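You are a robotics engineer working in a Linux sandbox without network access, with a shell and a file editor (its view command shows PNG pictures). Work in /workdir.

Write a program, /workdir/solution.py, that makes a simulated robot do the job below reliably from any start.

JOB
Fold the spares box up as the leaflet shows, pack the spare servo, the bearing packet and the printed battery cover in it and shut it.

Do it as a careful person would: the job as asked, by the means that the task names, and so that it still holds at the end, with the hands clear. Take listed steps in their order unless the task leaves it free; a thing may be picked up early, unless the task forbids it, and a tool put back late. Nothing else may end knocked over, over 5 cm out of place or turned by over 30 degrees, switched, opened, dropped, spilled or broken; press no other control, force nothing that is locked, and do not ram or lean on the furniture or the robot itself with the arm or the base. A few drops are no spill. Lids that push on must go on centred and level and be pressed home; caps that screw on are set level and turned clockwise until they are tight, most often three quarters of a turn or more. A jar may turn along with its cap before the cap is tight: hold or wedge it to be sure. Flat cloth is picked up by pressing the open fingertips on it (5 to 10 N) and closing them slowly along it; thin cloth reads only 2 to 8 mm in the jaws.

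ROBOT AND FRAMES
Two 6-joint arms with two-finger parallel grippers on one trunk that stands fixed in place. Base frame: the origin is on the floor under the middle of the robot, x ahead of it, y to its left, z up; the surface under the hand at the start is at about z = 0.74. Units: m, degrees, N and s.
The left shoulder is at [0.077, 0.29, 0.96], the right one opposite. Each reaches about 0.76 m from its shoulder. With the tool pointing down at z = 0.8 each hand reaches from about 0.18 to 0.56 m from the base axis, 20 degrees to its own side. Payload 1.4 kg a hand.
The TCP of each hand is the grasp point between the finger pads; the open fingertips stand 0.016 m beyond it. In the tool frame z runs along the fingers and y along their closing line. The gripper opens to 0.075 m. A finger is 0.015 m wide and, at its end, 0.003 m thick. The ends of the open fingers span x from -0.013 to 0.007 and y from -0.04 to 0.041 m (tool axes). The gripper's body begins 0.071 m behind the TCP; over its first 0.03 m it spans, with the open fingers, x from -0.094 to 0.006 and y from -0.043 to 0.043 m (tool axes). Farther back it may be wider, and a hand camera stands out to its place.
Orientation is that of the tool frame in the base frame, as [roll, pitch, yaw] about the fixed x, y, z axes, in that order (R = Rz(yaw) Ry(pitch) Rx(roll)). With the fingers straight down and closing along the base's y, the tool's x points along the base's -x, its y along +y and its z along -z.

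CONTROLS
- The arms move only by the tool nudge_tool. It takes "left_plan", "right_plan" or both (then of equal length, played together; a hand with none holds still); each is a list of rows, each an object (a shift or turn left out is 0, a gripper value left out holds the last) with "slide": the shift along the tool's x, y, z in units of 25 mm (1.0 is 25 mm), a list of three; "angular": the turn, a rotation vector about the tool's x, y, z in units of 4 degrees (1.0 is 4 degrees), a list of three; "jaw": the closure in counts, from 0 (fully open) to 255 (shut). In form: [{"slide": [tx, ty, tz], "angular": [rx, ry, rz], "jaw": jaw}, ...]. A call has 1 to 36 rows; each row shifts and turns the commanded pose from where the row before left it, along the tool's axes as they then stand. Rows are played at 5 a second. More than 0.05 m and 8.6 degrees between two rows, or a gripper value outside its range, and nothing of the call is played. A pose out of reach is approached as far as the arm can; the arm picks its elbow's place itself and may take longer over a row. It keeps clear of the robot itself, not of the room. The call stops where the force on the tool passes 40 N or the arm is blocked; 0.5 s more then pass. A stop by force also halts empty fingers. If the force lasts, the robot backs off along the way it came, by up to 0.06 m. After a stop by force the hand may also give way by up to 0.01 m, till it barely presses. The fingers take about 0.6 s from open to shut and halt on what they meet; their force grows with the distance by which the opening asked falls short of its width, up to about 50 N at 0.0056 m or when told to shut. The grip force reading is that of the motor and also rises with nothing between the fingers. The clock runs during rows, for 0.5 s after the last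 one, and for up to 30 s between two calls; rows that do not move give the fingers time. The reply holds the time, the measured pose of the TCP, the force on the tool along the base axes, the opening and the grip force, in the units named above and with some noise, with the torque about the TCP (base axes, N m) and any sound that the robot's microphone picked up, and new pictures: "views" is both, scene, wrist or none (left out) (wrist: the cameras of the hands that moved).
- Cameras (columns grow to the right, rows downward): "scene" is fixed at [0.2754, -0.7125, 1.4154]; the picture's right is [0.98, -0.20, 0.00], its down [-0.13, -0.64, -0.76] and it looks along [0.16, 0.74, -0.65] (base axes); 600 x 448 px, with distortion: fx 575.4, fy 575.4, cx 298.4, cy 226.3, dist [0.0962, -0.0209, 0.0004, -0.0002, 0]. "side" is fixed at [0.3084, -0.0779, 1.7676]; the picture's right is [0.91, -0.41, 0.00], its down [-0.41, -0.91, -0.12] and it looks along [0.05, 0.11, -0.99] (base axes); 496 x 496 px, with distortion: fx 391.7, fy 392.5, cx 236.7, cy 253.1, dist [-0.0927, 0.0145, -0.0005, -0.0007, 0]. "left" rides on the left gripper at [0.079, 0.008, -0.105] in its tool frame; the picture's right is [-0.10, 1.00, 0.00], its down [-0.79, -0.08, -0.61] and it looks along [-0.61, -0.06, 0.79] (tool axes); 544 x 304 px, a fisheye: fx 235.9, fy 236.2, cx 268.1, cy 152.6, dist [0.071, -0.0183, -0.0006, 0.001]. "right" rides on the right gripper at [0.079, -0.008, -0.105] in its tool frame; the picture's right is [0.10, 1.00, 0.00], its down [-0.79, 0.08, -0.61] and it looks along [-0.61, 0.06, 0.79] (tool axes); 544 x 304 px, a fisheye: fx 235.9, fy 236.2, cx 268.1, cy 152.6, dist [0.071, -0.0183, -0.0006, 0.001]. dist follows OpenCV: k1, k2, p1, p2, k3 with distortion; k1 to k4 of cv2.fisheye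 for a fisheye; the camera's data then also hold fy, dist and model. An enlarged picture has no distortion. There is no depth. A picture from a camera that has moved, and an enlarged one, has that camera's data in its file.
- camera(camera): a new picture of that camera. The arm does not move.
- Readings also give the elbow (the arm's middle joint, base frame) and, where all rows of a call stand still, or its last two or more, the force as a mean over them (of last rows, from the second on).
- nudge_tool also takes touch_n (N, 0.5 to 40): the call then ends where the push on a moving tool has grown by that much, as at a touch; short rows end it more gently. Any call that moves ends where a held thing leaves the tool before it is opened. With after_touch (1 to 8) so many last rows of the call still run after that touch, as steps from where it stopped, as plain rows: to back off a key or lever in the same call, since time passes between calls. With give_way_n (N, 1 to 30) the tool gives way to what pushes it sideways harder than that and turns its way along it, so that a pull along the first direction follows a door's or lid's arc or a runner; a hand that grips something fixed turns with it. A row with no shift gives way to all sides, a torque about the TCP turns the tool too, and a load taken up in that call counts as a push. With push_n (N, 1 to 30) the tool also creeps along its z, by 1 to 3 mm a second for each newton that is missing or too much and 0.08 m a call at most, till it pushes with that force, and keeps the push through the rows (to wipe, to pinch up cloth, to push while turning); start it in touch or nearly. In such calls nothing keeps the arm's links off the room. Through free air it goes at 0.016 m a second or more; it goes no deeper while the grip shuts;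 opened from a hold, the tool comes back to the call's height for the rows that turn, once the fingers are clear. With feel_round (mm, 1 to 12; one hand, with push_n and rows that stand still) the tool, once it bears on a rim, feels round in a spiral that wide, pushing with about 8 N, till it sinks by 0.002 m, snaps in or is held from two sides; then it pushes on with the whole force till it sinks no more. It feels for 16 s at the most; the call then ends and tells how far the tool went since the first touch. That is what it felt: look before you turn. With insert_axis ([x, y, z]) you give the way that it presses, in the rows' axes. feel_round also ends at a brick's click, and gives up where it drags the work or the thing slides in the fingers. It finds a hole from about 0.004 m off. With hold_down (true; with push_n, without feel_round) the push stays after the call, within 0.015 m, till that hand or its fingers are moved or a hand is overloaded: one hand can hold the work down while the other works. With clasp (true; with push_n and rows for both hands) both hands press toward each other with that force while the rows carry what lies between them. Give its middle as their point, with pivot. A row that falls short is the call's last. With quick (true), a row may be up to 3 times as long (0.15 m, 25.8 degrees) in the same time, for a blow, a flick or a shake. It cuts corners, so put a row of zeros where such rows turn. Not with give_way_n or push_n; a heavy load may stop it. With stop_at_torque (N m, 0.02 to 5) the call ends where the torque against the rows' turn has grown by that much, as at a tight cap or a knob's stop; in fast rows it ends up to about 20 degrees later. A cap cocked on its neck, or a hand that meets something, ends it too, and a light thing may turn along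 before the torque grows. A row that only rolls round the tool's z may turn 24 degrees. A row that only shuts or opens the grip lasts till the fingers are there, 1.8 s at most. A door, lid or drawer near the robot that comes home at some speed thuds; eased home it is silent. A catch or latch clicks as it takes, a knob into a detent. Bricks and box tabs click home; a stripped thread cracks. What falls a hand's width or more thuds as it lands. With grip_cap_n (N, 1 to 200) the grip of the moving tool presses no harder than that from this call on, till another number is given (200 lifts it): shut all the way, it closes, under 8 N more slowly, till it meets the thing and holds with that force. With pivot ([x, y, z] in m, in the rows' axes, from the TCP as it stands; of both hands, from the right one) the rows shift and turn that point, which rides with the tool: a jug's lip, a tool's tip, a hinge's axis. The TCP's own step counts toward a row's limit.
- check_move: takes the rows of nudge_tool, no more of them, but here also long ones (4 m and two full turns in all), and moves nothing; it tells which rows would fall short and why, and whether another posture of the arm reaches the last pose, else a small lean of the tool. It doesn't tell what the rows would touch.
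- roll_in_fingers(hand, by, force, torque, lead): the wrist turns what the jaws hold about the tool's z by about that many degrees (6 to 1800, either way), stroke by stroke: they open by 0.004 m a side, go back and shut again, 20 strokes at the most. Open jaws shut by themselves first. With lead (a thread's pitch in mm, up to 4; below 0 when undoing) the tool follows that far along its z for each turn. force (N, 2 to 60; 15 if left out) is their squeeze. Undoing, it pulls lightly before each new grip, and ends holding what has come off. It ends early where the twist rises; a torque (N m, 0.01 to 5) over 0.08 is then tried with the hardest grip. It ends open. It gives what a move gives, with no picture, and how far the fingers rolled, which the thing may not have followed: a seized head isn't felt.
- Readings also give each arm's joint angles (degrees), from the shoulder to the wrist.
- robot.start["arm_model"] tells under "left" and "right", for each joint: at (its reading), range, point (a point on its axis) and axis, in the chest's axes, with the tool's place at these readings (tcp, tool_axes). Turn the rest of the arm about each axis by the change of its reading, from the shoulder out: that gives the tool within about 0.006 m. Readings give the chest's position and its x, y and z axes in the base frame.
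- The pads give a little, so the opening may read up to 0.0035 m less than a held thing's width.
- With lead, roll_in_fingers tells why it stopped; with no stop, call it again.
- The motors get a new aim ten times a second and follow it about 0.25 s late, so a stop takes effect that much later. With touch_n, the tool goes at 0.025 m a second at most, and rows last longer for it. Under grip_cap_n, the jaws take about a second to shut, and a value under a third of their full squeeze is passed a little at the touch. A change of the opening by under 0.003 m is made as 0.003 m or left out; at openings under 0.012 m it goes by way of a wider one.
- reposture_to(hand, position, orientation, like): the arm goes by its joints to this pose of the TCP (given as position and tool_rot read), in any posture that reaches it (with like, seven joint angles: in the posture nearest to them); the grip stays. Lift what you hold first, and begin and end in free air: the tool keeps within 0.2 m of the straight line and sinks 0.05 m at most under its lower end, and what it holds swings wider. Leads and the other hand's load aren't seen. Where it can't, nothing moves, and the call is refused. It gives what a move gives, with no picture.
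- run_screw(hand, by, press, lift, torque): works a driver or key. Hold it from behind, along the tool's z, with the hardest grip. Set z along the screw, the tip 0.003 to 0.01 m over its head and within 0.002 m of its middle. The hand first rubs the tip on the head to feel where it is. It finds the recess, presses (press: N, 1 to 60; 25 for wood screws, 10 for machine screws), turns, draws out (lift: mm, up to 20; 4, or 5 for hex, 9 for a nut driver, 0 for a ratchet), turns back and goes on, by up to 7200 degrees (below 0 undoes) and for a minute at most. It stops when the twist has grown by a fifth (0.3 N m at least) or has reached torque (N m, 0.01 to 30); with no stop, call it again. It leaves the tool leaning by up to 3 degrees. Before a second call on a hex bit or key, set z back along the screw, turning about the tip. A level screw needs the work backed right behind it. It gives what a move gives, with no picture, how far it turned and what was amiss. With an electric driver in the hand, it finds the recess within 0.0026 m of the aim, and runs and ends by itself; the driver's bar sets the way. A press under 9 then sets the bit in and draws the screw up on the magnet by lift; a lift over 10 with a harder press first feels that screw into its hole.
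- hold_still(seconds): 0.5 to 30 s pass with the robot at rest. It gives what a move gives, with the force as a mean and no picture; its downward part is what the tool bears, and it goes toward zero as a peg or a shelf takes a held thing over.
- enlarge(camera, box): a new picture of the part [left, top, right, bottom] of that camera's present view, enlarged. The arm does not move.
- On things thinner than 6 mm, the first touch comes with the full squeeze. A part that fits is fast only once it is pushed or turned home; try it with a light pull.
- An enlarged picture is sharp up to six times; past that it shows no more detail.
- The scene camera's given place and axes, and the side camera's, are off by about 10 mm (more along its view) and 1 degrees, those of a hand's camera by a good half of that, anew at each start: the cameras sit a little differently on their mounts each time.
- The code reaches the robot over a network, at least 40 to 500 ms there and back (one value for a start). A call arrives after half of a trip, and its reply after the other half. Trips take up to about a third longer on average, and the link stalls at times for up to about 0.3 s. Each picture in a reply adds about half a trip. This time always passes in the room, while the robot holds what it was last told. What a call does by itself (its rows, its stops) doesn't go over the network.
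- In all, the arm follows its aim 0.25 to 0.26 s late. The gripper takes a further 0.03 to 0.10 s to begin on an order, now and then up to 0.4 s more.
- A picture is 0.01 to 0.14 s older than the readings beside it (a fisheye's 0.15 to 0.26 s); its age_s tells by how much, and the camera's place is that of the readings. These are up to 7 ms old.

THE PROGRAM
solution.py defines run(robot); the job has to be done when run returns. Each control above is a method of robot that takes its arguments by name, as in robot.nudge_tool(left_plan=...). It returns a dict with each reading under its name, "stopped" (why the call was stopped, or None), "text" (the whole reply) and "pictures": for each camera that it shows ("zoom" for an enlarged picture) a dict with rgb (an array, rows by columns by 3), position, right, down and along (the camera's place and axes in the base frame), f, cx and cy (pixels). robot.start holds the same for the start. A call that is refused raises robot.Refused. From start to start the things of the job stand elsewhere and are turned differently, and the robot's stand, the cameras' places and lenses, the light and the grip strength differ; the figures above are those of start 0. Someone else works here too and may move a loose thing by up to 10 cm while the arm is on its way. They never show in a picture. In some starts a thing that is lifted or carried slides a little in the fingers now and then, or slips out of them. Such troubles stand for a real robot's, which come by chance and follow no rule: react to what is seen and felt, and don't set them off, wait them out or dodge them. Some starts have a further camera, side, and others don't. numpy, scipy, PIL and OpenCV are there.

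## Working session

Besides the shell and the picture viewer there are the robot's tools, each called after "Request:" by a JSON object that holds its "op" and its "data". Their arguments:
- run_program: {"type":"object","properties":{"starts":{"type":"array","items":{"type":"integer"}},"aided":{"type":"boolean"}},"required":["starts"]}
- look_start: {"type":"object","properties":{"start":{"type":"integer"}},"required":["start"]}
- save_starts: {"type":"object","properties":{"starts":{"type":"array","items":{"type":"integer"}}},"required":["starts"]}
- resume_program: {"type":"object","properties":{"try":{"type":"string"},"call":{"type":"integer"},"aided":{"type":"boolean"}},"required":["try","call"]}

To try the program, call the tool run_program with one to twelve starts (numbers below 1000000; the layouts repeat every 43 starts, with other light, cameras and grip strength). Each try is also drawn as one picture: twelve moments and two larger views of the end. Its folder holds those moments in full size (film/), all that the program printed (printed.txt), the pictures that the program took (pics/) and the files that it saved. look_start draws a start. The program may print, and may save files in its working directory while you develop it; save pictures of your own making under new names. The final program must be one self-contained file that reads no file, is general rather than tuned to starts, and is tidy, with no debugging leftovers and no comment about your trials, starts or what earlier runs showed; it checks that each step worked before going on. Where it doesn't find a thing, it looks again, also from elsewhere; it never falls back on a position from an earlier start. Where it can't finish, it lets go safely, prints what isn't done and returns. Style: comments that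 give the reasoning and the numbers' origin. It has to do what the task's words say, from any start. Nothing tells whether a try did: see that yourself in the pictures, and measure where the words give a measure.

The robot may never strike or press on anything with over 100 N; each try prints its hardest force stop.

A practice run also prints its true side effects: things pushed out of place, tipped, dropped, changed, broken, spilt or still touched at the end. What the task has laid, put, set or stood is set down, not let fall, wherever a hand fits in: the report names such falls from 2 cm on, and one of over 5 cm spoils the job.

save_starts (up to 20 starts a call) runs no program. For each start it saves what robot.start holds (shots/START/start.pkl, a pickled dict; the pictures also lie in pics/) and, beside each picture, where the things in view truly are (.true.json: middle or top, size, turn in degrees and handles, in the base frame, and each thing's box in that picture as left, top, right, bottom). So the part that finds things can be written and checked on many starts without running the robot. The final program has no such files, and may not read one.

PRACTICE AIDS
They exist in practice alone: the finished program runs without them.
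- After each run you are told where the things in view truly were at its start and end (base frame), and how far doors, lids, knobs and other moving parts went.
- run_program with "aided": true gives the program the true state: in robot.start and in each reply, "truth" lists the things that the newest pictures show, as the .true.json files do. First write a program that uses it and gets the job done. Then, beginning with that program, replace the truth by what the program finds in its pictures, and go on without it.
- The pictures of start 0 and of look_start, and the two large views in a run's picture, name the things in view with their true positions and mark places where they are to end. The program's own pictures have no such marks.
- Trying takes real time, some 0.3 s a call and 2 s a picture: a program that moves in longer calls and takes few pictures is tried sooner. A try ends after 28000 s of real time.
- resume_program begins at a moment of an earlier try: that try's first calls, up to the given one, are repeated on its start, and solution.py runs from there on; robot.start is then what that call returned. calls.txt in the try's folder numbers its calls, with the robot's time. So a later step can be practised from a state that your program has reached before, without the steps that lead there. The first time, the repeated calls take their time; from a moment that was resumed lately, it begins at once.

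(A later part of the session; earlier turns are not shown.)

View /tmp/a.png

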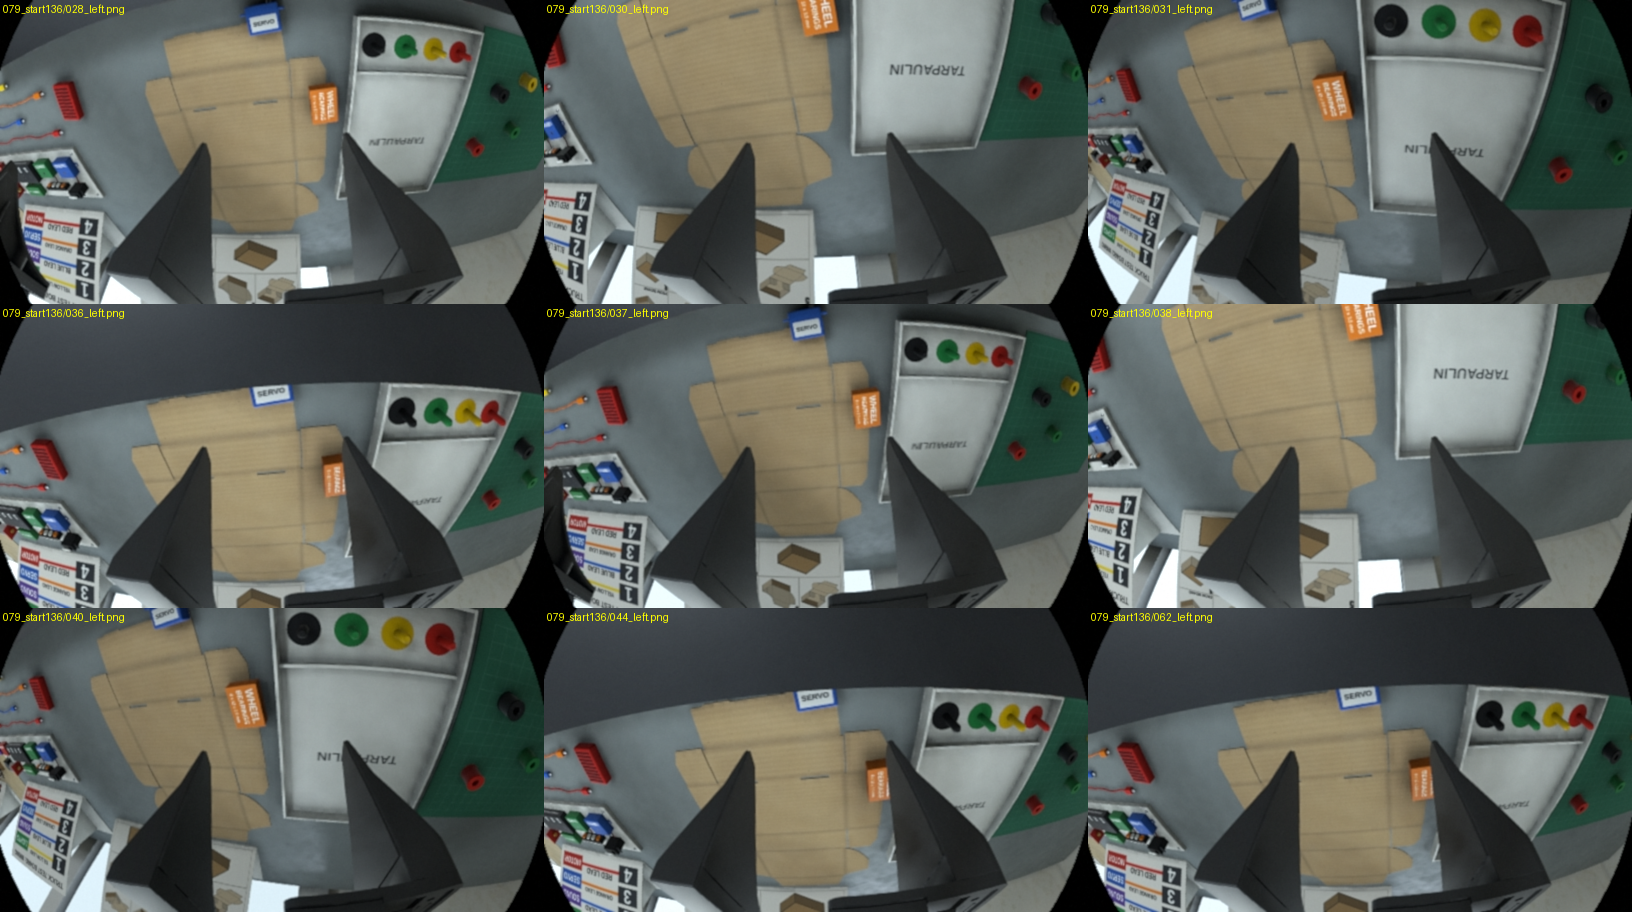

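View /tmp/b.png

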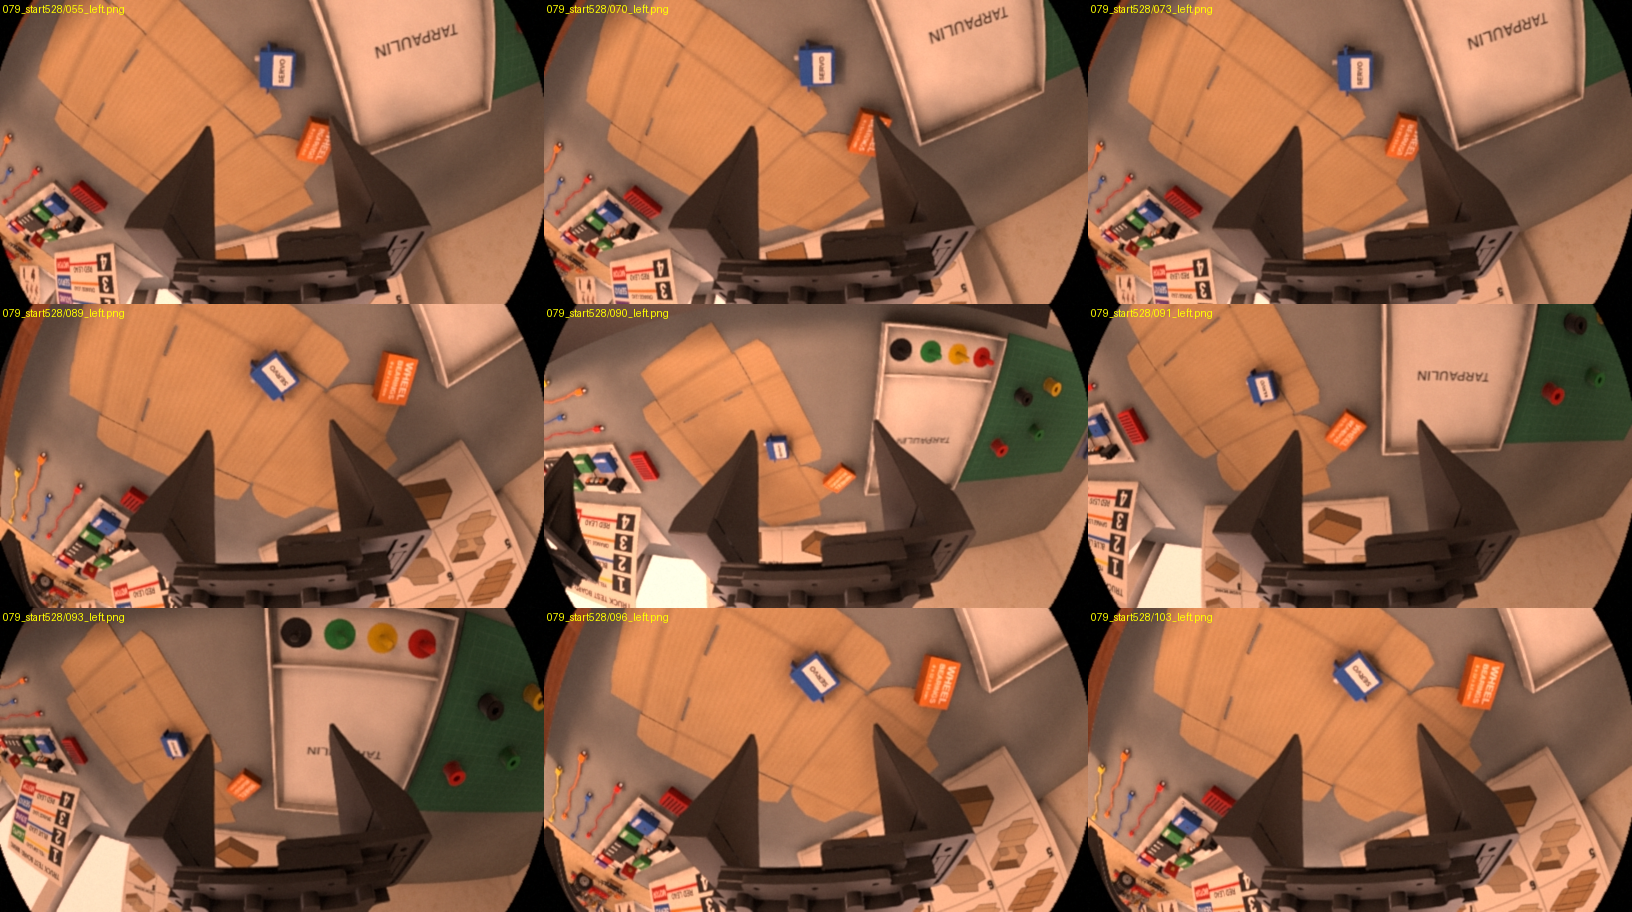

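```bash
cd /workdir && ls dev; cat dev/dry.py; cat dev/enditems.py; cat mk.sh; ls src; cat src/x17*.py
```

```text
cal1.py
cal2.py
cal3.py
dry.py
dumps.py
e1.py
e10.py
e11.py
e12.py
e13.py
e14.py
e15.py
e2.py
e3.py
e4.py
e5.py
e6.py
e7.py
e8.py
e9.py
ed.py
endang.py
enditems.py
fit1.py
geo1.py
k1.py
k2.py
k3.py
k4.py
lag1.py
lay.py
lib0.py
stiff.py
tcal.py
tips1.py
tri.py
v0.py
x1.py
x10.py
x11.py
x12.py
x13.py
x14.py
x15.py
x16.py
x17.py
x18.py
x19.py
x2.py
x20.py
x21.py
x22.py
x3.py
x4.py
x5.py
x6.py
x7.py
x8.py
x9.py
"""dry run: IK only. usage: from dry import *"""
import os,pickle,sys
os.chdir('/tmp')
src=''.join(open(f'/workdir/src/{n}.py').read() for n in ('a_base','b_vision','b2_table','b3_fit','c_steps','d_job'))
exec(src,globals())
np.set_printoptions(precision=1,suppress=True,linewidth=200)
_row=Arm.row
def _checked(self,target,wrench,o):
    q,miss=self.solve(target,self.aim_q); self.trace.append((miss,q[2],np.minimum(q-self.range[:,0],self.range[:,1]-q).min(),*target[:3,3])); return _row(self,target,wrench,o)
Arm.row=_checked
class Dry(Job):
    def __init__(s,start=6):
        class Rb: pass
        r=Rb(); r.start=pickle.load(open(f'/workdir/shots/{start}/start.pkl','rb')); Job.__init__(s,r); s.out=[]
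        for a in s.arms: a.trace=[]
    def call(s,control,**k):
        for a in s.arms: a.q=a.aim_q.copy(); a.reading=a.forward(a.q)[0]
        s.reply={'stopped':None,'text':''}; return s.reply
    def note(s,tag,*a):
        for a in s.arms:
            if a.trace:
                t=vec(a.trace); a.trace=[]
                if t[:,0].max()>1 or t[:,1].min()<45 or t[:,2].min()<6: s.out.append(f'{tag[:10]}:{a.name[0]} miss{t[:,0].max():.0f} el{t[:,1].min():.0f} lim{t[:,2].min():.0f}')
    def measure(s,p,d):
        if "lid" in d and len(d)==2: s.k=1-s.__dict__.get("k",0); s.angles["flap"]=45 if s.k else 96
        return True
    def reposture(s,a,M): a.adrift=False
    def snap(s,*a): pass
    def true_angles(s): return {'back':90,'flap':90}
    def true_box(s): return s.box
    def tell(s,tag,*a): s.note(tag)
    def save(s,tag): s.note(tag); s.out.append(f'[{tag}]')
    def view_from(s,places,w=75): s.travel({a:[Way(M,w)] for a,M in places.items()}); s.note('view'); return []
import pickle,sys,glob,numpy as np
for f in sorted(glob.glob(f'runs/{sys.argv[1]}_start*/dump.pkl')):
    S,_=pickle.load(open(f,'rb')); t=S[-1]['truth']; b=t['spares box']; a=np.radians(b['yaw']+90); R=np.array([[np.cos(a),np.sin(a)],[-np.sin(a),np.cos(a)]])
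    print(f.split('/')[1],*[ (n.split()[-1],(R@(np.array(t[n]['centre'][:2])-b['centre'][:2])*1e3).round().tolist(),round(t[n]['centre'][2]*1e3-740),'f' if n in S[-1]['fresh'] else 'old') for n in ('printed battery cover','bearing packet','spare servo')])
#!/bin/sh
cat src/a_base.py src/b_vision.py src/b2_table.py src/b3_fit.py src/c_steps.py src/d_job.py src/z_dev.py dev/$1.py > solution.py && python3 -m py_compile solution.py
0_head.py
a_base.py
b2_table.py
b3_fit.py
b_vision.py
c_steps.py
d_job.py
e_run.py
z_dev.pycat: 'src/x17*.py': No such file or directory
```

```bash
cd /workdir && cat src/c_steps.py
```

```text
# ------------------------------------------------------------ hands and eyes
# Hand poses are written for the right hand and mirrored for the left.

def tips(u, v, z, R=DOWN, finger=0.0):
    """The hand's pose that puts the point `finger` mm along the closing line at (u, v, z)."""
    return pose(R, vec(u, v, z) - R[:, 1] * finger)


def mirrored(arm, M):
    return MIRROR @ M @ MIRROR if arm.side > 0 else M


def raised(M, by):
    return pose(p=(0, 0, by)) @ M


def cos(a):
    return np.cos(np.radians(a))


def sin(a):
    return np.sin(np.radians(a))


def rest_of(most):
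    """The angle to which a crease springs back from `most`; measured from 65 to 172 degrees."""
    return 0.545 * (most - 7.5)


PARK = tips(290, -270, 900, Rx(10) @ DOWN)
ASTRIDE = Ry(10) @ DOWN                          # on a side wall, clear of the back ears
FORWARD = Ry(-42) @ Rx(28) @ Rz(90) @ DOWN       # at the box's front, clear of the robot's stand


class Worker(Body):
    """The robot with what it knows: the box's pose, its creases' angles and the items."""

    def __init__(self, robot):
        super().__init__(robot)
        self.box, self.angles = on_table(400, 0, 0), dict.fromkeys(PANELS, 0.0)
        self.items = list_items()

    def other(self, arm):
        return self.left if arm is self.right else self.right

    def at(self, arm, *place, **options):
        """A pose given in the box's frame."""
        return self.box @ mirrored(arm, tips(*place, **options))

    def way(self, arm, place, R=DOWN, width=None, finger=0.0, force=(0, 0, 0)):
        """A waypoint given in the box's frame."""
        force = self.box[:3, :3] @ (vec(force) * (1, -arm.side, 1))
        return Way(self.at(arm, *place, R, finger), width, force, -finger * arm.side)

    def travel(self, paths, **options):
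        self.move(paths, step=30, turn=7, **options)

    def park(self, *arms):
        self.travel({arm: [Way(mirrored(arm, PARK), OPEN)] for arm in arms or self.arms})
        for arm in arms or self.arms:
            if arm.adrift:
                self.reposture(arm, mirrored(arm, PARK))

    def back_off(self):
        """Lets go and draws each hand out along its fingers, then up and aside."""
        with suppress(Stopped):
            self.move({arm: [Way(arm.now, np.clip(arm.width + 10, 30, OPEN))] for arm in self.arms}, rest=3)
        for arm, lift in product(self.arms, (False, True)):
            short = max(TABLE + 130 - arm.aim[2, 3], 0)
            with suppress(Stopped):
                self.move({arm: [raised(arm.aim, short) if lift else
                                 arm.aim @ pose(p=(0, 0, -min(short, 45)))]}, step=12)
        for arm in sorted(self.arms, key=lambda arm: -arm.aim[1, 3] * arm.side):
            with suppress(Stopped):
                self.travel({arm: [Way(raised(mirrored(arm, PARK), 40), OPEN)]})
            with suppress(Stopped):
                self.reposture(arm, mirrored(arm, PARK))

    def slide(self, paths, press, pull):
        """Presses shut fingertips on a thing and draws it along {arm: poses}: they grip it better
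        than the table does. `pull` is the force in N with which the soft arms keep up."""

        def pulling(a, b):
            d = gap(a, b)[:2]
            return Way(b, force=(*(pull * d / max(np.linalg.norm(d), 1)), -press))

        def both(legs, **options):
            self.move({arm: legs(path) for arm, path in paths.items()}, **options)

        both(lambda path: [Way(raised(path[0], z), 0) for z in (70, 12)], turn=7, grip_cap_n=200)
        both(lambda path: [path[0], Way(path[0], force=(0, 0, -press))], step=3)
        self.note('pressed', *paths)
        both(lambda path: [pulling(a, b) for a, b in zip(path, path[1:])], step=6, rest=2)
        self.note('slid', *paths)
        both(lambda path: [Way(path[-1], force=(0, 0, -3)), *(raised(path[-1], z) for z in (3, 15, 80))])

    def view_from(self, places, width=OPEN):
        """Takes the hands to {arm: pose} and returns their cameras' pictures from there."""
        self.travel({arm: [Way(M, width)] for arm, M in places.items()}, rest=3, views='wrist')
        shown = self.reply.get('pictures', {})
        return [Picture(shown.get(arm.name) or self.call('camera', camera=arm.name)['pictures'][arm.name], arm)
                for arm in places]

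    def survey(self, ahead=0):
        """Pictures of the table from above; what the fingers hide in one, the next one shows."""
        return [picture for M in (tips(250 + ahead, -140, 960), tips(390, -200 + ahead, 930), PARK)
                for picture in self.view_from({arm: mirrored(arm, M) for arm in self.arms})]

    def learn_arms(self):
        """Finds the blank and uses its outline to learn where hands and cameras truly are."""
        pictures = []
        for ahead in (0, 50):
            pictures += self.survey(ahead)
            self.box, score = match_blank(pictures[-6:], self.box, 200, 60)
            self.note(f'blank {score:.2f}')
            if score < 0.35:
                continue
            for arm in self.arms:
                for M in (tips(300, -80, 950), tips(360, -120, 815, Rx(-18) @ DOWN),
                          tips(360, -30, 820, Rx(45) @ DOWN), tips(460, -90, 820, Ry(-15) @ DOWN),
                          tips(340, -40, 825, Rz(90) @ DOWN), tips(340, -60, 830, Rx(35) @ Rz(90) @ DOWN)):
                    pictures += self.view_from({arm: mirrored(arm, M)})
                self.park(arm)
            self.box, share = calibrate(pictures[-18:], self.box)
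            self.note(f'cal {share:.2f}')
            if share > 0.6:
                return
        raise Failed('the flat blank was not found')

    def over_box(self, arms, u, apart=105, height=300):
        """Pictures of the box about its point u. The cameras see it 17 degrees off the fingers'
        direction, in the half of the picture that the shut fingers leave free."""
        x, y, _ = apply(self.box, (u, 0, 0))
        tilt = np.clip((x - 380) / 8, 0, 30)
        R = Ry(-tilt) @ DOWN
        behind = height * sin(tilt + 17) / cos(tilt + 17)
        return self.view_from({arm: pose(R, vec(np.clip(x - behind, 190, 330), np.clip(y, -130, 130) + apart * arm.side,
                                                TABLE + height) - R @ (79, 0, -121)) for arm in arms}, 0)

    def measure(self, pictures, doubted):
        """Takes the box's pose and creases from pictures; False if nothing fits them. Where it
        doesn't look as expected, it may have been turned, or other creases may have moved."""
        loose = ['back', 'lid', 'flap', 'left wing', 'right wing'] if self.angles['inner'] > 70 else list(PANELS)[1:]
        for names, turn in product((doubted, sorted({*doubted, *loose})), (0, 30, -30, 60, -60)):
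            box, angles, misfit = fit_box(pictures, self.box @ pose(Rz(turn)), self.angles, names)
            if misfit < 0.15:            # a right fit gives under 0.1, a wrong panel about 0.2
                self.box, self.angles = box, angles
                self.note(f'LOOK m{misfit:.2f}' + f' NOTE turn {turn}' * bool(turn), doubted=names)
                return True
            self.note(f'NOTE misfit {misfit:.2f}')
        return False

    def look(self, *doubted, u=0):
        """Measures the box's pose and the doubted creases, and notes where the loose items lie.
        If the box has moved far or is not recognised, it is looked at again from elsewhere."""
        for ahead, height in ((0, 300), (0, 280), (-40, 330), (60, 330)):
            before = self.box
            pictures = self.over_box(self.arms, u + ahead, height=height)
            if self.measure(pictures, doubted) and np.linalg.norm(gap(before, self.box)[:2]) < 35:
                break
        else:
            raise Failed('the box was not recognised')
        self.park()
        self.mark_card(pictures)
        for item in self.items:
            if not self.is_packed(item):
                locate(item, pictures, self.table, 0.75)

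    def is_packed(self, item):
        u, v, _ = apply(inv(self.box), item.pose[:3, 3])
        return self.angles['inner'] > 70 and abs(u) < 50 and abs(v) < 75

    def mark_card(self, pictures):
        for picture in pictures:
            picture.panels = {name: self.box @ M for name, M in fold(self.angles).items()}
        return pictures


# ------------------------------------------------------------------- folding

class Folder(Worker):
    """The moves on the card. All creases spring back, so each is bent well past its angle."""

    def hold(self, arm, u=0, v=-40, lean=0, width=56):
        """Presses the card down with two fingertips, the hand leaning out of the other's way."""
        R = Ry(-lean) @ Rx(30) @ Rz(90) @ DOWN
        self.travel({arm: [self.way(arm, p, R, width) for p in ((u, v - 30, 110), (u, v, 50), (u, v, 12))]})
        self.move({arm: [self.way(arm, (u, v, 1), R)]}, step=3)
        self.move({arm: [self.way(arm, (u, v, 0), R, force=(0, 0, -22))]})
        self.note('hold', arm)

    def unhold(self, arm):
        """The working hand leaves first, then the holding one."""
        self.park(self.other(arm))
        self.move({arm: [raised(arm.aim, 2), raised(arm.aim, 50), pose(p=(0, 30 * arm.side, 110)) @ arm.aim]}, step=15)
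        self.park(arm)

    def drag(self, places):
        """Slides the flat blank through a list of poses, a hand on each of its side panels."""

        def path(arm):
            # Nearer than x = 275 the arm would meet the robot's trunk.
            u = np.clip(275 - min(apply(M, (0, 108 * arm.side, 0))[0] for M in places), 10, 48)
            points = vec([apply(M, (u, 108 * arm.side, CARD)) for M in places])
            far = np.linalg.norm(points[:, :2] - arm.points[0, :2], axis=1)
            leans = np.clip((far - 410) / 3.3, 0, 30)            # each degree adds 3.3 mm of reach
            return [pose(Ry(-lean) @ Rx(-15 * arm.side) @ DOWN, point) for lean, point in zip(leans, points)]

        self.slide({arm: path(arm) for arm in self.arms}, press=9, pull=5)
        self.box = places[-1]

    def fold_up(self, arm, name, u, hinge, depth, length, most, lean, extra):
        """Folds a panel, `length` long and from v = -hinge to depth mm farther out, up and over.

        A crease yields at about 1 N mm for each mm of its length; that sets the push."""

        def finger(angle, radius, tilt, along=0.0, across=0.0, down=0.0, width=OPEN):
            c, s = cos(angle), sin(angle)
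            R = Rx(tilt) @ Ry(-lean * np.clip(angle / 90 - 0.5, 0, 1)) @ DOWN
            return self.way(arm, (u, -hinge - radius * c, radius * s), R, width, -width / 2,
                            (0, along * c + across * s, across * c - along * s - down))

        def lifted():
            """One stroke that pushes against the flat panel's edge and takes it up by friction.
            The flatter the finger stands on the table, the more of the 1.6 mm edge it gets."""
            self.move({arm: [finger(14, depth + 10, 3)]})
            self.move({arm: [finger(0, depth + 7, 3), finger(0, depth + 7, 3, down=6)]}, step=3)
            self.move({arm: [finger(0, depth, 3, along=11, down=6), finger(0, depth, 3, along=11)]}, step=2)
            self.move({arm: [finger(a, depth, np.interp(a, (12, 33), (3, 26)), along=np.interp(a, (16, 33), (11, 7)),
                                    across=length / depth * min(a / 18, 1))
                             for a in (2, 4, 6, 8, 10, 12, 14, 17, 21, 26, 33)]}, turn=8)
            self.note('stroke', arm)
            # Slipped off, the finger follows its 7 N some 28 mm; on the edge, 7 to 17 mm.
            if arm.lag < 22:
                return True
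            self.move({arm: [finger(40, depth + 20, 15)]})
            return False

        self.travel({arm: [finger(40, depth + 45, 3)]})
        if self.angles[name] > 25:       # a nearly flat panel is measured up to 10 degrees too high
            below = np.clip(self.angles[name] - 25, 3, 40)
            self.move({arm: [finger(below, depth + 14, 15), finger(below, depth - 8, 25), finger(45, depth - 8, 25)]}, step=8)
        elif not any(lifted() for _ in range(6)):
            self.travel({arm: [finger(60, depth + 45, 25)]})
            return
        radius = depth - 10
        self.move({arm: [finger(a, radius, np.interp(a, (130, 170), (25, 15)), width=20,
                                across=1.1 * length / radius + extra * np.clip((a - 130) / 25, 0, 1))
                         for a in np.linspace(55, most, 12)]}, step=7, rest=3)
        self.note('most', arm)
        # Let go quickly, the panel would swing 6 degrees farther, and friction would keep it there.
        release = [most - 20, 135, *np.arange(25, -21, -3) + rest_of(most)]
        self.move({arm: [finger(a, radius + 2, 25, width=20) for a in release] + [finger(60, depth + 45, 25)]}, step=14)
        self.note('folded', arm)

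    def fold_side(self, arm):
        """The last degrees take 7 N more: the ears then meet the base and are bent outward."""
        self.hold(self.other(arm), 10)
        self.fold_up(arm, arm.name + ' side', 0, 86, 54, 120, 168, 0, 7)
        self.unhold(self.other(arm))

    def fold_wing(self, arm):
        self.hold(self.other(arm), 170, lean=5)
        self.fold_up(arm, arm.name + ' wing', 182, 82.4, 47.1, 106, 176, 12, 3)
        self.unhold(self.other(arm))

    def on_wall(self, arm, side, u, z, width=None, R=ASTRIDE, ear=(0, 0), press=0):
        """A waypoint with the jaws astride a side wall that stands at `side` degrees, or astride
        its ear = (end, angle)."""
        M = about((0, -86, CARD / 2), Rx(90 - side)) @ about((59.7 * ear[0], -86, 0), Rz(ear[0] * ear[1])) \
            @ tips(u, -86, z, R)
        return Way(self.box @ mirrored(arm, M), width, (0, 0, -press))

    def turn_ear(self, arm, end, first, start, most, R=DOWN, out=45):
        """Takes an ear that stands at `first` degrees by its faces, the jaws set for `start`
        degrees, and turns it to `most`. Merely pushing it would lean the side wall in."""
        side, rest = self.angles[arm.name + ' side'], rest_of(most)

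        def jaws(side, angle, z, width, askew=0):
            return self.on_wall(arm, side, end * (59.7 + out), z, width, Rz(end * askew) @ R, (end, angle))

        self.travel({arm: [self.way(arm, (70 * end, -90, 110)), jaws(side, first, 100, 44, start - first),
                           jaws(side, first, 70, 44, start - first)]})
        self.move({arm: [jaws(side, first, 24, 44, start - first)]}, step=12)
        self.move({arm: [jaws(side, start, 24, 0)]}, step=3, rest=4, grip_cap_n=200)
        self.move({arm: [jaws(83, a, 24, 0) for a in np.linspace(start, most, int((most - start) / 6) + 1)]}, turn=7, rest=2)
        self.note('turned', arm)
        self.move({arm: [jaws(80, a, 24, 0) for a in np.linspace(most, rest, int((most - rest) / 7) + 1)]}, turn=8)
        self.move({arm: [jaws(side, rest, z, 24) for z in (24, 24, 85)]}, step=18)
        self.note('ear', arm)
< truncated lines 293-295 >
...ed against its wall."""
        wall = -86 - 54 * cos(self.angles[arm.name + ' side'])

        def jaws(u, width, z=26, outer=wall - 7, push=0):
            R = Ry(-np.interp(u, (80, 105), (0, 8))) @ DOWN      # the lean adds to the reach
            return self.way(arm, (u, outer, z), R, width, -width / 2, (-push, 0, 0))

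        # The front wall may overhang the table, so the box is held by its other side, leaned out.
        self.grip_walls(self.other(arm), u=-15, upright=73, press=18)
        ear = self.angles[arm.name + ' back ear']
        if ear < 50:
            self.turn_ear(arm, 1, ear, ear, 120, out=30)
        self.move({arm: [jaws(105, 42, 85), jaws(105, 42)]}, step=18, turn=8)
        self.move({arm: [jaws(80, 42), jaws(55, 44, push=2.5), jaws(22, 44, push=2)]}, step=6)
        self.move({arm: [jaws(20, 24, outer=-92), jaws(18, 0, outer=-89)]}, step=6, rest=4, grip_cap_n=25)
        self.note('pinched', arm)
        self.move({arm: [jaws(22, 42), jaws(55, 46), jaws(74, 46), jaws(74, 46, 95)]}, step=12)
        self.park(arm)
        self.let_go(self.other(arm), u=-15, upright=self.angles[self.other(arm).name + ' side'])

    def fold_front_ear(self, arm):
        """Two grips, the second with the hand turned round, fit the wrist's range."""
        self.hold(self.other(arm), 112, width=30)
        ear = self.angles[arm.name + ' front ear']
        if ear < 15:
            self.turn_ear(arm, -1, ear, ear, 60)
            ear = rest_of(60) - 3
        self.turn_ear(arm, -1, ear, max(ear, 55), 167, Rz(180) @ DOWN, 42)
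        self.travel({arm: [self.way(arm, (-50, -110, 120), Rz(45) @ DOWN)]})
        self.unhold(self.other(arm))

    def grip_walls(self, *arms, u=0, z=24, R=ASTRIDE, upright=92, press=0):
        """Takes side walls from above and stands them upright."""

        def jaws(width, *heights):
            return {arm: [self.on_wall(arm, self.angles[arm.name + ' side'], u, h, width, R) for h in heights]
                    for arm in arms}

        self.travel(jaws(40, 105, 68))
        self.move(jaws(40, z), step=12)
        self.move(jaws(0, z), rest=4, grip_cap_n=200)
        self.move({arm: [self.on_wall(arm, upright, u, z, 0, R, press=press)] for arm in arms})
        if press:                        # the box slides a little with the hand that leans on it
            self.box = pose(p=(0, gap(arms[0].aim, arms[0].now)[1], 0)) @ self.box
        self.note('wall', *arms)

    def let_go(self, *arms, u=0, z=24, R=ASTRIDE, upright=89):
        self.move({arm: [self.on_wall(arm, upright, u, h, width, R) for h, width in ((z, 0), (z, 36), (z, 36), (z + 75, 36))]
                   for arm in arms})

    def carry(self, goal):
        """Slides the box to a new place by a side wall."""
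        arm = max(self.arms, key=lambda arm: (self.angles[arm.name + ' side'] > 60, self.box[1, 3] * arm.side))
        grip = dict(u=-35, R=Ry(-25) @ DOWN) if self.angles['back'] > 15 else {}     # clear of a raised lid
        self.grip_walls(arm, upright=90, **grip)
        self.move({arm: [goal @ inv(self.box) @ arm.aim]}, step=8, turn=3, rest=1)
        self.box = goal
        self.let_go(arm, **grip)

    def tip_over(self, arms, end, most, shift):
        """Tips the box, held by its side walls, onto its front or back wall (end -1 or 1) and
        back. That bends the wall's crease. The box is slid `shift` mm to keep the hands in reach."""
        held = {arm: inv(self.box) @ arm.aim for arm in arms}

        def tipped(arm, angle):
            M = self.box @ pose(p=(shift * (1 - cos(angle)) / (1 - cos(most)), 0, 0)) \
                @ about((62 * end, 0, CARD / 2), Ry(angle * end))
            return Way(M @ held[arm], force=(0, 0, -angle / 23 / len(arms)))

        self.move({arm: [tipped(arm, a) for a in np.linspace(0, most, 19)] for arm in arms}, rest=2)
        self.note('tipped', *arms)
        self.move({arm: [tipped(arm, a) for a in np.linspace(most, 0, 16)] for arm in arms}, rest=1)

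    def crease_front(self):
        self.grip_walls(*self.arms, upright=88)
        self.tip_over(self.arms, -1, 75, 457 - self.box[0, 3])
        self.let_go(*self.arms, upright=88)

    def crease_back(self):
        grip = dict(u=20, z=30, R=Ry(-54) @ DOWN, upright=90)
        arm = self.left if self.box[1, 3] > 0 else self.right
        self.grip_walls(arm, **grip)
        self.tip_over([arm], 1, 88, 250 - self.box[0, 3])
        self.let_go(arm, **grip)

    def roll_front(self, arm, v=-45):
        """One hand raises the front wall and rolls the inner wall over it till the tabs lock."""

        def far_tip(u, z, width, lean=0, tilt=20, yaw=90, push=(0, 0)):
            R = Ry(-lean) @ Rx(tilt) @ Rz(yaw) @ DOWN
            return self.way(arm, (u, v, z), R, width, -width / 2, (push[0], 0, push[1]))

        def rolled(angle, radius):
            """The far finger leads the inner wall round; the near one backs the front wall."""
            s, c = sin(angle), cos(angle)
            u = -62 + 5 * sin(angle / 2) + radius * s - 2.3 * c
            z = 54.8 + 5 * cos(angle / 2) + radius * c + 2.3 * s
            push = min(40 + 4 * angle, 160) / radius
            width = u + 64 + 14 * np.clip((135 - angle) / 25, 0, 1)
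            return far_tip(u, z, max(width, 0), np.interp(angle, (0, 120), (12, 0)), push=(push * max(c, 0), -push * s))

        self.grip_walls(self.other(arm), press=12)
        # Turned, the hand would meet the robot's stand, so it turns only as the wall comes up.
        self.move({arm: [far_tip(-178, 110, 0, 0, 10, 0), far_tip(-178, 52, 0, 0, 10, 0)]}, turn=7)
        self.note('before', arm)
        self.move({arm: [far_tip(-165, 52, 0, 6, 10, 0), far_tip(-148, 66, 0, 10, 15, 0), far_tip(-120, 88, 0, 12, 20, 45, (1, 0)),
                         far_tip(-88, 100, 0, 12, push=(1.5, 0)), rolled(0, 44)]}, step=7, turn=8)
        self.note('raised', arm)
        for first in range(0, 150, 30):
            self.move({arm: [rolled(a, np.interp(a, (60, 150), (44, 38))) for a in first + vec(10, 20, 30)]}, step=4)
            self.note(f'roll {first + 30}', arm)
        self.move({arm: [far_tip(-49, 19, 16)]}, step=3, grip_cap_n=200)
        # A hard pinch brings the tabs over their slots; a light one then holds them there.
        self.move({arm: [far_tip(-60, 19, 0)]}, step=2, rest=3)
        self.note('shut', arm)
        self.let_go(self.other(arm))
        self.move({arm: [Way(arm.now, 0, (0, 0, -10))]}, rest=2, grip_cap_n=12)
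        self.note('light', arm)
        self.seat_tabs(self.other(arm))
        self.move({arm: [Way(arm.now, 0), Way(width=30)]}, rest=2)
        self.move({arm: [raised(arm.aim, 80)]})
        self.park()

    def seat_tabs(self, arm):
        """Presses on the front wall's rolled edge, which drives the tabs home."""

        def above(z, v=-55, press=0):
            return self.way(arm, (-55, v, z), Rx(28) @ DOWN, 0, force=(0, 0, -press))

        self.travel({arm: [above(100), above(64)]})
        self.move({arm: [above(56), above(56, press=21)]}, step=3, rest=2)
        self.note('seated', arm)
        self.move({arm: [above(58), above(105, -85)]})

    def crease_flap(self, arm):
        """One hand tips the box, the other gets a finger under the flap and bends it to 100
        degrees. It then rests at 50 and keeps the spring that later holds the lid shut."""
        holder = self.other(arm)

        def spatula(place, force=(0, 0, 0)):
            return self.way(arm, place, Rz(-25) @ Rx(65) @ DOWN, OPEN, -OPEN / 2, force)

        def behind(angle, push=0.0):
            c, s = cos(angle), sin(angle)
            radius, off = np.interp(angle, (20, 90), (36, 33)), np.interp(angle, (20, 45, 90), (11, 18, 16))
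            return spatula((232.5 + radius * c + off * s, -50, radius * s - off * c), (-push * s, 0.3 * push, push * (c + 0.5)))

        self.grip_walls(holder)
        upright = holder.aim
        self.move({holder: [self.box @ about((-62, 0, 0), Ry(-7)) @ inv(self.box) @ upright]}, turn=3)
        self.travel({arm: [spatula((230, -130, 90)), spatula((252, -100, 12))]})
        self.move({arm: [spatula((272, -50, 5))]}, step=8, rest=1)
        self.note('under', arm)
        self.move({holder: [upright]}, turn=3)
        self.let_go(holder, upright=90)
        self.hold(holder, 160, -30, lean=5, width=30)
        for angle in (40, 55, 70, 84, 95):
            self.move({arm: [behind(angle, 2)]}, step=5, rest=2)
        self.note('flap most', arm)
        self.move({arm: [behind(68), behind(45), spatula((262, -105, 25)), spatula((240, -130, 90))]}, step=14)
        self.unhold(holder)

    def on_lid(self, arm, rise, press=0, nearer=0):
        """Shut fingers on the lid's outer face, the lid `rise` degrees above shut."""
        c, s = cos(rise), sin(rise)
        off, radius = 2.5 + 4.5 * s, np.interp(rise, (45, 80), (86, 100)) - nearer
        R = Rz(np.interp(rise, (60, 90), (15, 5))) @ Rx(np.interp(rise, (0, 40), (40, 60))) @ DOWN
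        return self.way(arm, (62 - radius * c + off * s, -58, 54.8 + radius * s + off * c), R,
                        force=(-np.interp(rise, (30, 50), (0, 1)), 0, -press - np.interp(rise, (0, 60, 90), (2, 1.5, 0))))

    def swing_lid(self, arm):
        """One hand backs the front wall, or the box would slide, while the other brings the back
        wall up and the lid over, till the wings are inside. It stays on the lid."""
        holder, back, lid = self.other(arm), self.angles['back'], self.angles['lid']
        # Once bent, the lid's crease would give before the back wall is up, unless pushed near it.
        nearer = np.interp(lid, (8, 20), (0, 55))

        def brace(u, z, v=58):
            return self.way(holder, (u, v, z), Ry(-42) @ Rx(14) @ Rz(90) @ DOWN, 0)

        def under(back, v=-58):
            radius, angle = np.interp(back, (17, 60), (92, 96)) - nearer, back + lid
            return self.way(arm, (62 + 54 * cos(back) + radius * cos(angle), v, 54 * sin(back) + radius * sin(angle)),
                            Rz(np.interp(angle, (45, 90), (-20, 5))) @ Rx(60) @ DOWN, 0)

        if back > 78 and lid > 35:       # the wings are in already
            above = self.on_lid(arm, max(108 - lid, 34)).pose
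            self.travel({arm: [Way(raised(pose(p=(0, 70 * arm.side, 0)) @ above, 25), 0), above]})
        else:
            self.travel({holder: [brace(-70, 120, -60), brace(-73, 75), brace(-73, 46)]})
            self.move({holder: [brace(-66, 46)]}, step=3, rest=1)
            self.note('held', holder)
            first = max(back - 14 - nearer / 8, 5)
            self.travel({arm: [under(max(first, 40), -150)]})
            self.move({arm: [under(first, -115)]}, step=12, turn=7)
            self.move({arm: [under(a) for a in np.linspace(first, 75 + nearer / 4, 8)]}, step=8)
            self.note('chain', arm, holder)
            self.move({arm: [self.on_lid(arm, 38 + t * max(49 - lid, 0), nearer=t * nearer)
                             for t in np.linspace(1, 0, 8)]}, step=6)
            self.note('over', arm, holder)
            if arm.lag > 13:             # the crease alone keeps the hand back by up to 8 mm
                self.move({arm: [Way(arm.now), under(70), under(30), under(30, -150)]}, step=8)
                raise Stopped('a wing has landed on a wall')
            self.move({holder: [brace(-74, 46), brace(-74, 50, -105), brace(-78, 125, -110)]})
        self.move({arm: [self.on_lid(arm, 34)]}, step=6)
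        self.angles.update(back=88, lid=max(lid, 60))
        self.note('down', arm)

    def tuck_flap(self, arm, v=25):
        """One hand takes the corner of lid and flap between its open fingers and bends the flap
        in behind the front wall, against the other hand as a post. That one then shuts the lid.
        The lid springs open unless one of them bears on it all the time."""
        backer = self.other(arm)

        def along(a):
            return vec(-cos(a), 0, sin(a))

        def on_flap(rise, bend, off=0.0, width=46):
            """The lower finger pushes. The upper one stays clear of the corner, where it would
            catch, and only keeps the lid from rising."""
            push = -2.2 * np.clip((bend - rest) / (90 - rest), 0, 1) * along(rise - bend + 90)
            place = vec(63, v, 54.8) + 116.5 * along(rise) + 33 * along(rise - bend) + (4 + off) * along(rise - bend + 90)
            return self.way(arm, place, FORWARD, width, width / 2, push)

        def post(u, z=44, push=0):
            return self.way(backer, (u, -v, z), Rz(15) @ Rx(45) @ DOWN, 0, force=(-push, 0, 0))

        def is_inside():
            """Outside, the flap stands out in front of the box at about 45 degrees."""
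            if not self.measure(self.over_box([arm], 0), ['lid', 'flap']) or self.angles['lid'] < 45:
                raise Stopped('the lid has escaped')
            return self.angles['flap'] > 72

        for _ in range(3):
            if is_inside():
                break
            first, rest = 180 - self.angles['back'] - self.angles['lid'], min(self.angles['flap'], 56)
            self.move({arm: [self.way(arm, (-75, -40, 165), FORWARD, 46), on_flap(first, rest, 18)]}, turn=7)
            self.move({arm: [on_flap(first, rest), on_flap(31, rest)]}, step=4, rest=1)
            self.tell('touch', arm)
            self.move({backer: [self.on_lid(backer, a, -2) for a in (38, 48)], arm: [on_flap(31, rest + 10)] * 2}, step=5)
            self.move({backer: [post(70, 125), post(92, 80), post(86)]}, turn=7)
            self.move({backer: [post(73)]}, step=3, rest=1)
            self.tell('backed', arm)
            # The flap's end clears the wall from 101 degrees on; past 120 it would lose its spring.
            for rise, bend, width in ((32, 75, 46), (33, 92, 46), (32, 103, 46), (28, 106, 40), (23, 101, 28)):
                self.move({arm: [on_flap(rise, bend, width=width)], backer: [post(73, push=1)]}, step=3, rest=1)
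                self.tell(f'{rise} {bend}', arm)
            self.move({backer: [post(82), post(80, 80), self.on_lid(backer, 36, -2)]}, step=15)
            self.move({backer: [self.on_lid(backer, 17)]}, step=4, rest=1)
            self.tell('on lid', arm)
            self.move({arm: [arm.aim @ pose(p=(0, 0, -25)), self.way(arm, (-85, -30, 130), FORWARD)]}, step=10)
            self.angles.update(lid=76, flap=96)
            if is_inside():
                break
            self.move({backer: [self.on_lid(backer, 34)]}, step=4)
            self.angles['lid'] = 63
        else:
            raise Stopped('the flap stays outside')
        # The lid comes back by a degree; the flap, on the box's floor, stops it at 2.6 below level.
        self.move({backer: [self.on_lid(backer, rise, press) for rise, press in ((10, 0), (4, 1), (0, 3))]}, step=3, rest=2)
        self.tell('pressed', arm)
        self.move({backer: [self.on_lid(backer, rise, -2) for rise in (3, 10, 30)]}, step=5)
        self.travel({backer: [raised(backer.aim, 40)]})
        self.park()
```

```bash
cd /workdir && cat src/z_dev.py dev/x17.py; cat dev/dumps.py; ls -d runs/* | wc -l; du -sh runs; ls runs/*/dump.pkl | wc -l; nproc; free -g
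```

```text
# ---- dev harness
import builtins, pickle, time, traceback
np.set_printoptions(precision=1, suppress=True, linewidth=200)
_log=open('log.txt','a')
def print(*a,**k): builtins.print(*a,**k,file=_log); _log.flush()
SHORT={'left side':'Ls','right side':'Rs','left front ear':'Lfe','right front ear':'Rfe','left back ear':'Lbe','right back ear':'Rbe','front wall':'fr','wall top':'top','inner wall':'in','back wall':'bk','lid':'lid','left lid wing':'Lw','right lid wing':'Rw','lid flap':'fl'}
NAME={'front wall':'front','wall top':'top','inner wall':'inner','back wall':'back','left lid wing':'left wing','right lid wing':'right wing','lid flap':'flap'}
SH2={NAME.get(k,k):v for k,v in SHORT.items()}
_row=Arm.row
def _checked(self,target,wrench,o):
    q,miss=self.solve(target,self.aim_q); w=self.__dict__.setdefault('worst',[0,180])
    w[0]=max(w[0],miss); w[1]=min(w[1],q[2]); return _row(self,target,wrench,o)
Arm.row=_checked
SHOTS=[]; JOB=[]
_pinit=Picture.__init__
def _rec(self,data,arm=None):
    _pinit(self,data,arm)
    if arm and JOB:
        j=JOB[0]; SHOTS.append(dict(data=data,arm=arm.name,q=arm.q,reading=arm.reading,width=arm.width,call=j.calls,tag=j.__dict__.get('tag'),truth=dict(j.truth),fresh=set(j.fresh),box=j.box,angles=dict(j.angles),X=j.X))
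Picture.__init__=_rec
class Dev(Job):
    calls=0; X=np.eye(4); quiet=()
    def call(self,control,**k):
        r=super().call(control,**k); self.calls+=1; self.absorb(r)
        for a in self.arms:
            w=a.__dict__.pop('worst',None)
            if w and (w[0]>1.5 or w[1]<36): print(f'   REACH {self.calls} {a.name} miss {w[0]:.0f} elbow {w[1]:.0f} q{a.q.round()}')
        ex=[l for l in r.get('text','').split('\n') if not l.startswith(('t:','left_','right_','chest','left joints','right joints','stops so far','stopped'))]
        if (ex and control not in('enlarge','camera','check_move')) or r.get('stopped'): print('   NOTE',self.calls,(r.get('stopped') or '')[:90],' '.join(ex).replace('approached as far as the arm can','')[:150])
        return r
    def absorb(self,r):
        if 'truth' in r:
            self.fresh=set()
            for t in r['truth'] or []: self.truth[t['name']]=t; self.fresh.add(t['name'])
    def true_box(self):
        t=self.truth['spares box']; yaw=t['yaw']+90
        s=self.truth.get('spares box right side') or self.truth.get('spares box left side')
        for n,sg in (('right',-1),('left',1)):
            if f'spares box {n} side' in self.fresh:
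                a=vec(self.truth[f'spares box {n} side']['axis'])*sg; y2=np.degrees(np.arctan2(a[1],a[0])); yaw=(yaw+y2)/2 if abs(yaw-y2)<2 else yaw; break
        return self.X@on_table(t['centre'][0]*1e3,t['centre'][1]*1e3,yaw)
    def true_angles(self):
        return {NAME.get(n[11:],n[11:]):t['now'] for n,t in self.truth.items() if n.startswith('spares box ') and 'now' in t}
    def cheat(self): self.box=self.true_box(); self.angles={**self.angles,**self.true_angles()}
    def told(self,item):
        n={'battery cover':'printed battery cover','servo':'spare servo'}.get(item.name,item.name); t=self.truth.get(n)
        if t:
            T=self.X@on_table(*vec(t['centre'][:2])*1e3,t['yaw']+(90 if n[0]=='p' else 0)); d=gap(T,item.pose)
            print(f"{self.calls} {item.name.split()[-1]} {item.pose[:2,3].round()} {yaw_of(item.pose):.0f} e{d[:2].round()}{(d[5]+90)%180-90:.0f}"+(f" t{t['tilt']}" if t['tilt']>5 else ''))
    def tell(self,tag,arm):
        t=self.true_angles()
        if 'flap' not in t: return
        M=fold(t)['flap']; P,Q=(apply(inv(self.true_box())@arm.now,(0,s*arm.width/2,0)) for s in (-1,1)); p=apply(inv(M),P)
        self.note(f"{tag} r{p[0]-232.5:.0f} off{-p[2]:.0f} end{apply(M,(279,0,0))[[0,2]].round()} P{P[[0,2]].round()} Q{Q[[0,2]].round()}")
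    def back_off(self): print('   BACK OFF',[l.split(', in ')[-1] for l in traceback.format_exc().split('\n') if ', in ' in l][-3:-1],traceback.format_exc().strip().split('\n')[-1][19:50]); super().back_off()
    def note(self,tag,*arms,doubted=None):
        s=f'{self.calls} {tag}'; self.tag=tag; B=self.box
        if doubted is not None:
            t=self.true_angles(); s+=''.join(f" {SH2[n]}={self.angles[n]:.0f}"+(f"({t[n]:.0f})" if abs(t.get(n,self.angles[n])-self.angles[n])>4 else '') for n in doubted if n!='top')+' ;'
        if 'spares box' in self.truth:
            B=self.true_box(); t=self.truth['spares box']; last=self.__dict__.setdefault('last',{})
            for n,e in sorted(self.truth.items()):
                if n.startswith('spares') and n[11:] in SHORT and n in self.fresh and abs(e['now']-last.get(n,0))>(0.7 if abs(e['now'])<5 else 2.5):
                    s+=f" {SHORT[n[11:]]}{e['now']:.0f}"; last[n]=e['now']
            d=gap(self.box,B)[[0,1,5]]
            if np.abs(d).max()>1.9: s+=f" db{d.round()}"
            if t['tilt']>1: s+=f" t{t['tilt']}"
        for a in arms:
            M=inv(B)@a.now; lag=gap(a.now,a.aim)[:3]
            s+=f" |{a.name[0].upper()}{M[:3,3].round()}"+(f" lag{lag.round()}" if np.abs(lag).max()>4 else '')+f" w{a.width:.0f} F{a.force.round()}"
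        print(s)
    def snap(self,where=(0,0,30),half=110,cam='scene'):
        c=Picture(self.cams[cam]); u,v=c.pixels(apply(inv(c.pose),apply(self.box,where))); H,W=c.rgb.shape[:2]; hv=half*H/W
        u=np.clip(u,half,W-half); v=np.clip(v,hv,H-hv)
        self.call('enlarge',camera=cam,box=[int(u-half),int(v-hv),int(u+half),int(v+hv)])
    def save(self,tag):
        d={k:v for k,v in self.__dict__.items() if k not in('robot','left','right','arms','reply')}
        d['items']=[i.__dict__ for i in self.items]
        pickle.dump((d,self.left.__dict__,self.right.__dict__),open(f'ck_{tag}.pkl','wb'))
        print(f'== {tag} {self.calls} t={self.reply.get("t")}',*[gap(a.now,a.aim)[:3].round() for a in self.arms])
def begin(robot,ck=None):
    if ck is None:
        j=Dev(robot); j.truth={}; j.fresh=set(); j.absorb(robot.start); j.cams=dict(robot.start['pictures']); JOB.append(j); return j
    d,l,r=pickle.load(open(ck,'rb')); j=Dev.__new__(Dev); j.__dict__.update(d); j.items=list_items(); [i.__dict__.update(e) for i,e in zip(j.items,d['items'])]; j.robot=robot; j.reply=robot.start
    j.left,j.right=Arm.__new__(Arm),Arm.__new__(Arm); j.left.__dict__.update(l); j.right.__dict__.update(r); j.arms=(j.left,j.right)
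    j.absorb(robot.start); JOB.append(j)
    for c in ('left','right','side','scene'):
        if c in j.cams: j.call('camera',camera=c)
    j.calls=d['calls']+len(j.cams); j.note('resumed')
    return j
def run(robot):
    t0=time.time()
    try: experiment(robot)
    except Failed as e: print('FAILED',e)
    except Exception: print(traceback.format_exc())
    print('real',round(time.time()-t0))
    if SHOTS: pickle.dump((SHOTS,[a.__dict__ for a in JOB[0].arms]),open('dump.pkl','wb'))
def experiment(robot):
    j=begin(robot); j.learn_arms()
    if j.truth: j.X=j.box@inv(j.true_box())
    j.choose_line(); print('line',j.line)
    for it in j.items: j.told(it)
    j.save('cal'); j.place_box(335); j.save('placed')
    j.fold_box(); j.pack_box(); j.shut_box(); print('DONE')
from dry import *
from PIL import Image
NAME={'front wall':'front','wall top':'top','inner wall':'inner','back wall':'back','left lid wing':'left wing','right lid wing':'right wing','lid flap':'flap'}
def load(run):
    shots,ad=pickle.load(open(f'/workdir/runs/{run}/dump.pkl','rb')); arms={}
    for d in ad: a=Arm.__new__(Arm); a.__dict__.update(d); a.trace=[]; arms[a.name]=a
    P=[]
    for s in shots:
        a=arms[s['arm']]; a.q,a.reading,a.width=s['q'],s['reading'],s['width']; p=Picture(s['data'],a); p.s=s
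        p.true={NAME.get(n[11:],n[11:]):t['now'] for n,t in s['truth'].items() if n.startswith('spares box ') and 'now' in t}
        P.append(p)
    return P,arms
def ck(run,tag): return pickle.load(open(f'/workdir/runs/{run}/ck_{tag}.pkl','rb'))[0]
def sheet(ims,cols,path='/tmp/a.png'):
    ims=list(ims)+[np.zeros_like(ims[0])]*(-len(ims)%cols)
    Image.fromarray(np.vstack([np.hstack(ims[i:i+cols]) for i in range(0,len(ims),cols)]).astype(np.uint8)).save(path)
def true_box(p):
    T=p.s['truth']; t=T['spares box']; yaw=t['yaw']+90
    return p.s['X']@on_table(t['centre'][0]*1e3,t['centre'][1]*1e3,yaw)
def looks(run):
    P,arms=load(run)
    return [(a,b) for a,b in zip(P[24:],P[25:]) if a.s['call']==b.s['call'] and a.arm is not b.arm and abs(a.pose[1,3]-b.pose[1,3])<260 and a.pose[2,3]>1020 and abs(a.pose[1,3]-b.pose[1,3])>200]
def overlay(p,box,ang,col=(0,255,255),im=None):
    im=p.rgb.copy() if im is None else im
    for n,M in fold(ang).items():
        o=vec([(*q,CARD/2) for q in PANELS[n][3]]); o=np.concatenate([np.linspace(a,b,8) for a,b in zip(o,np.roll(o,-1,0))])
        for u,v in p.pixels(apply(inv(p.pose)@box@M,o)): cv2.circle(im,(int(u*8),int(v*8)),4,col,-1,cv2.LINE_AA,3)
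    return im
169
8.5G	runs
101
2
               total        used        free      shared  buff/cache   available
Mem:               3           0           3           0           0           3
Swap:              0           0           0
```

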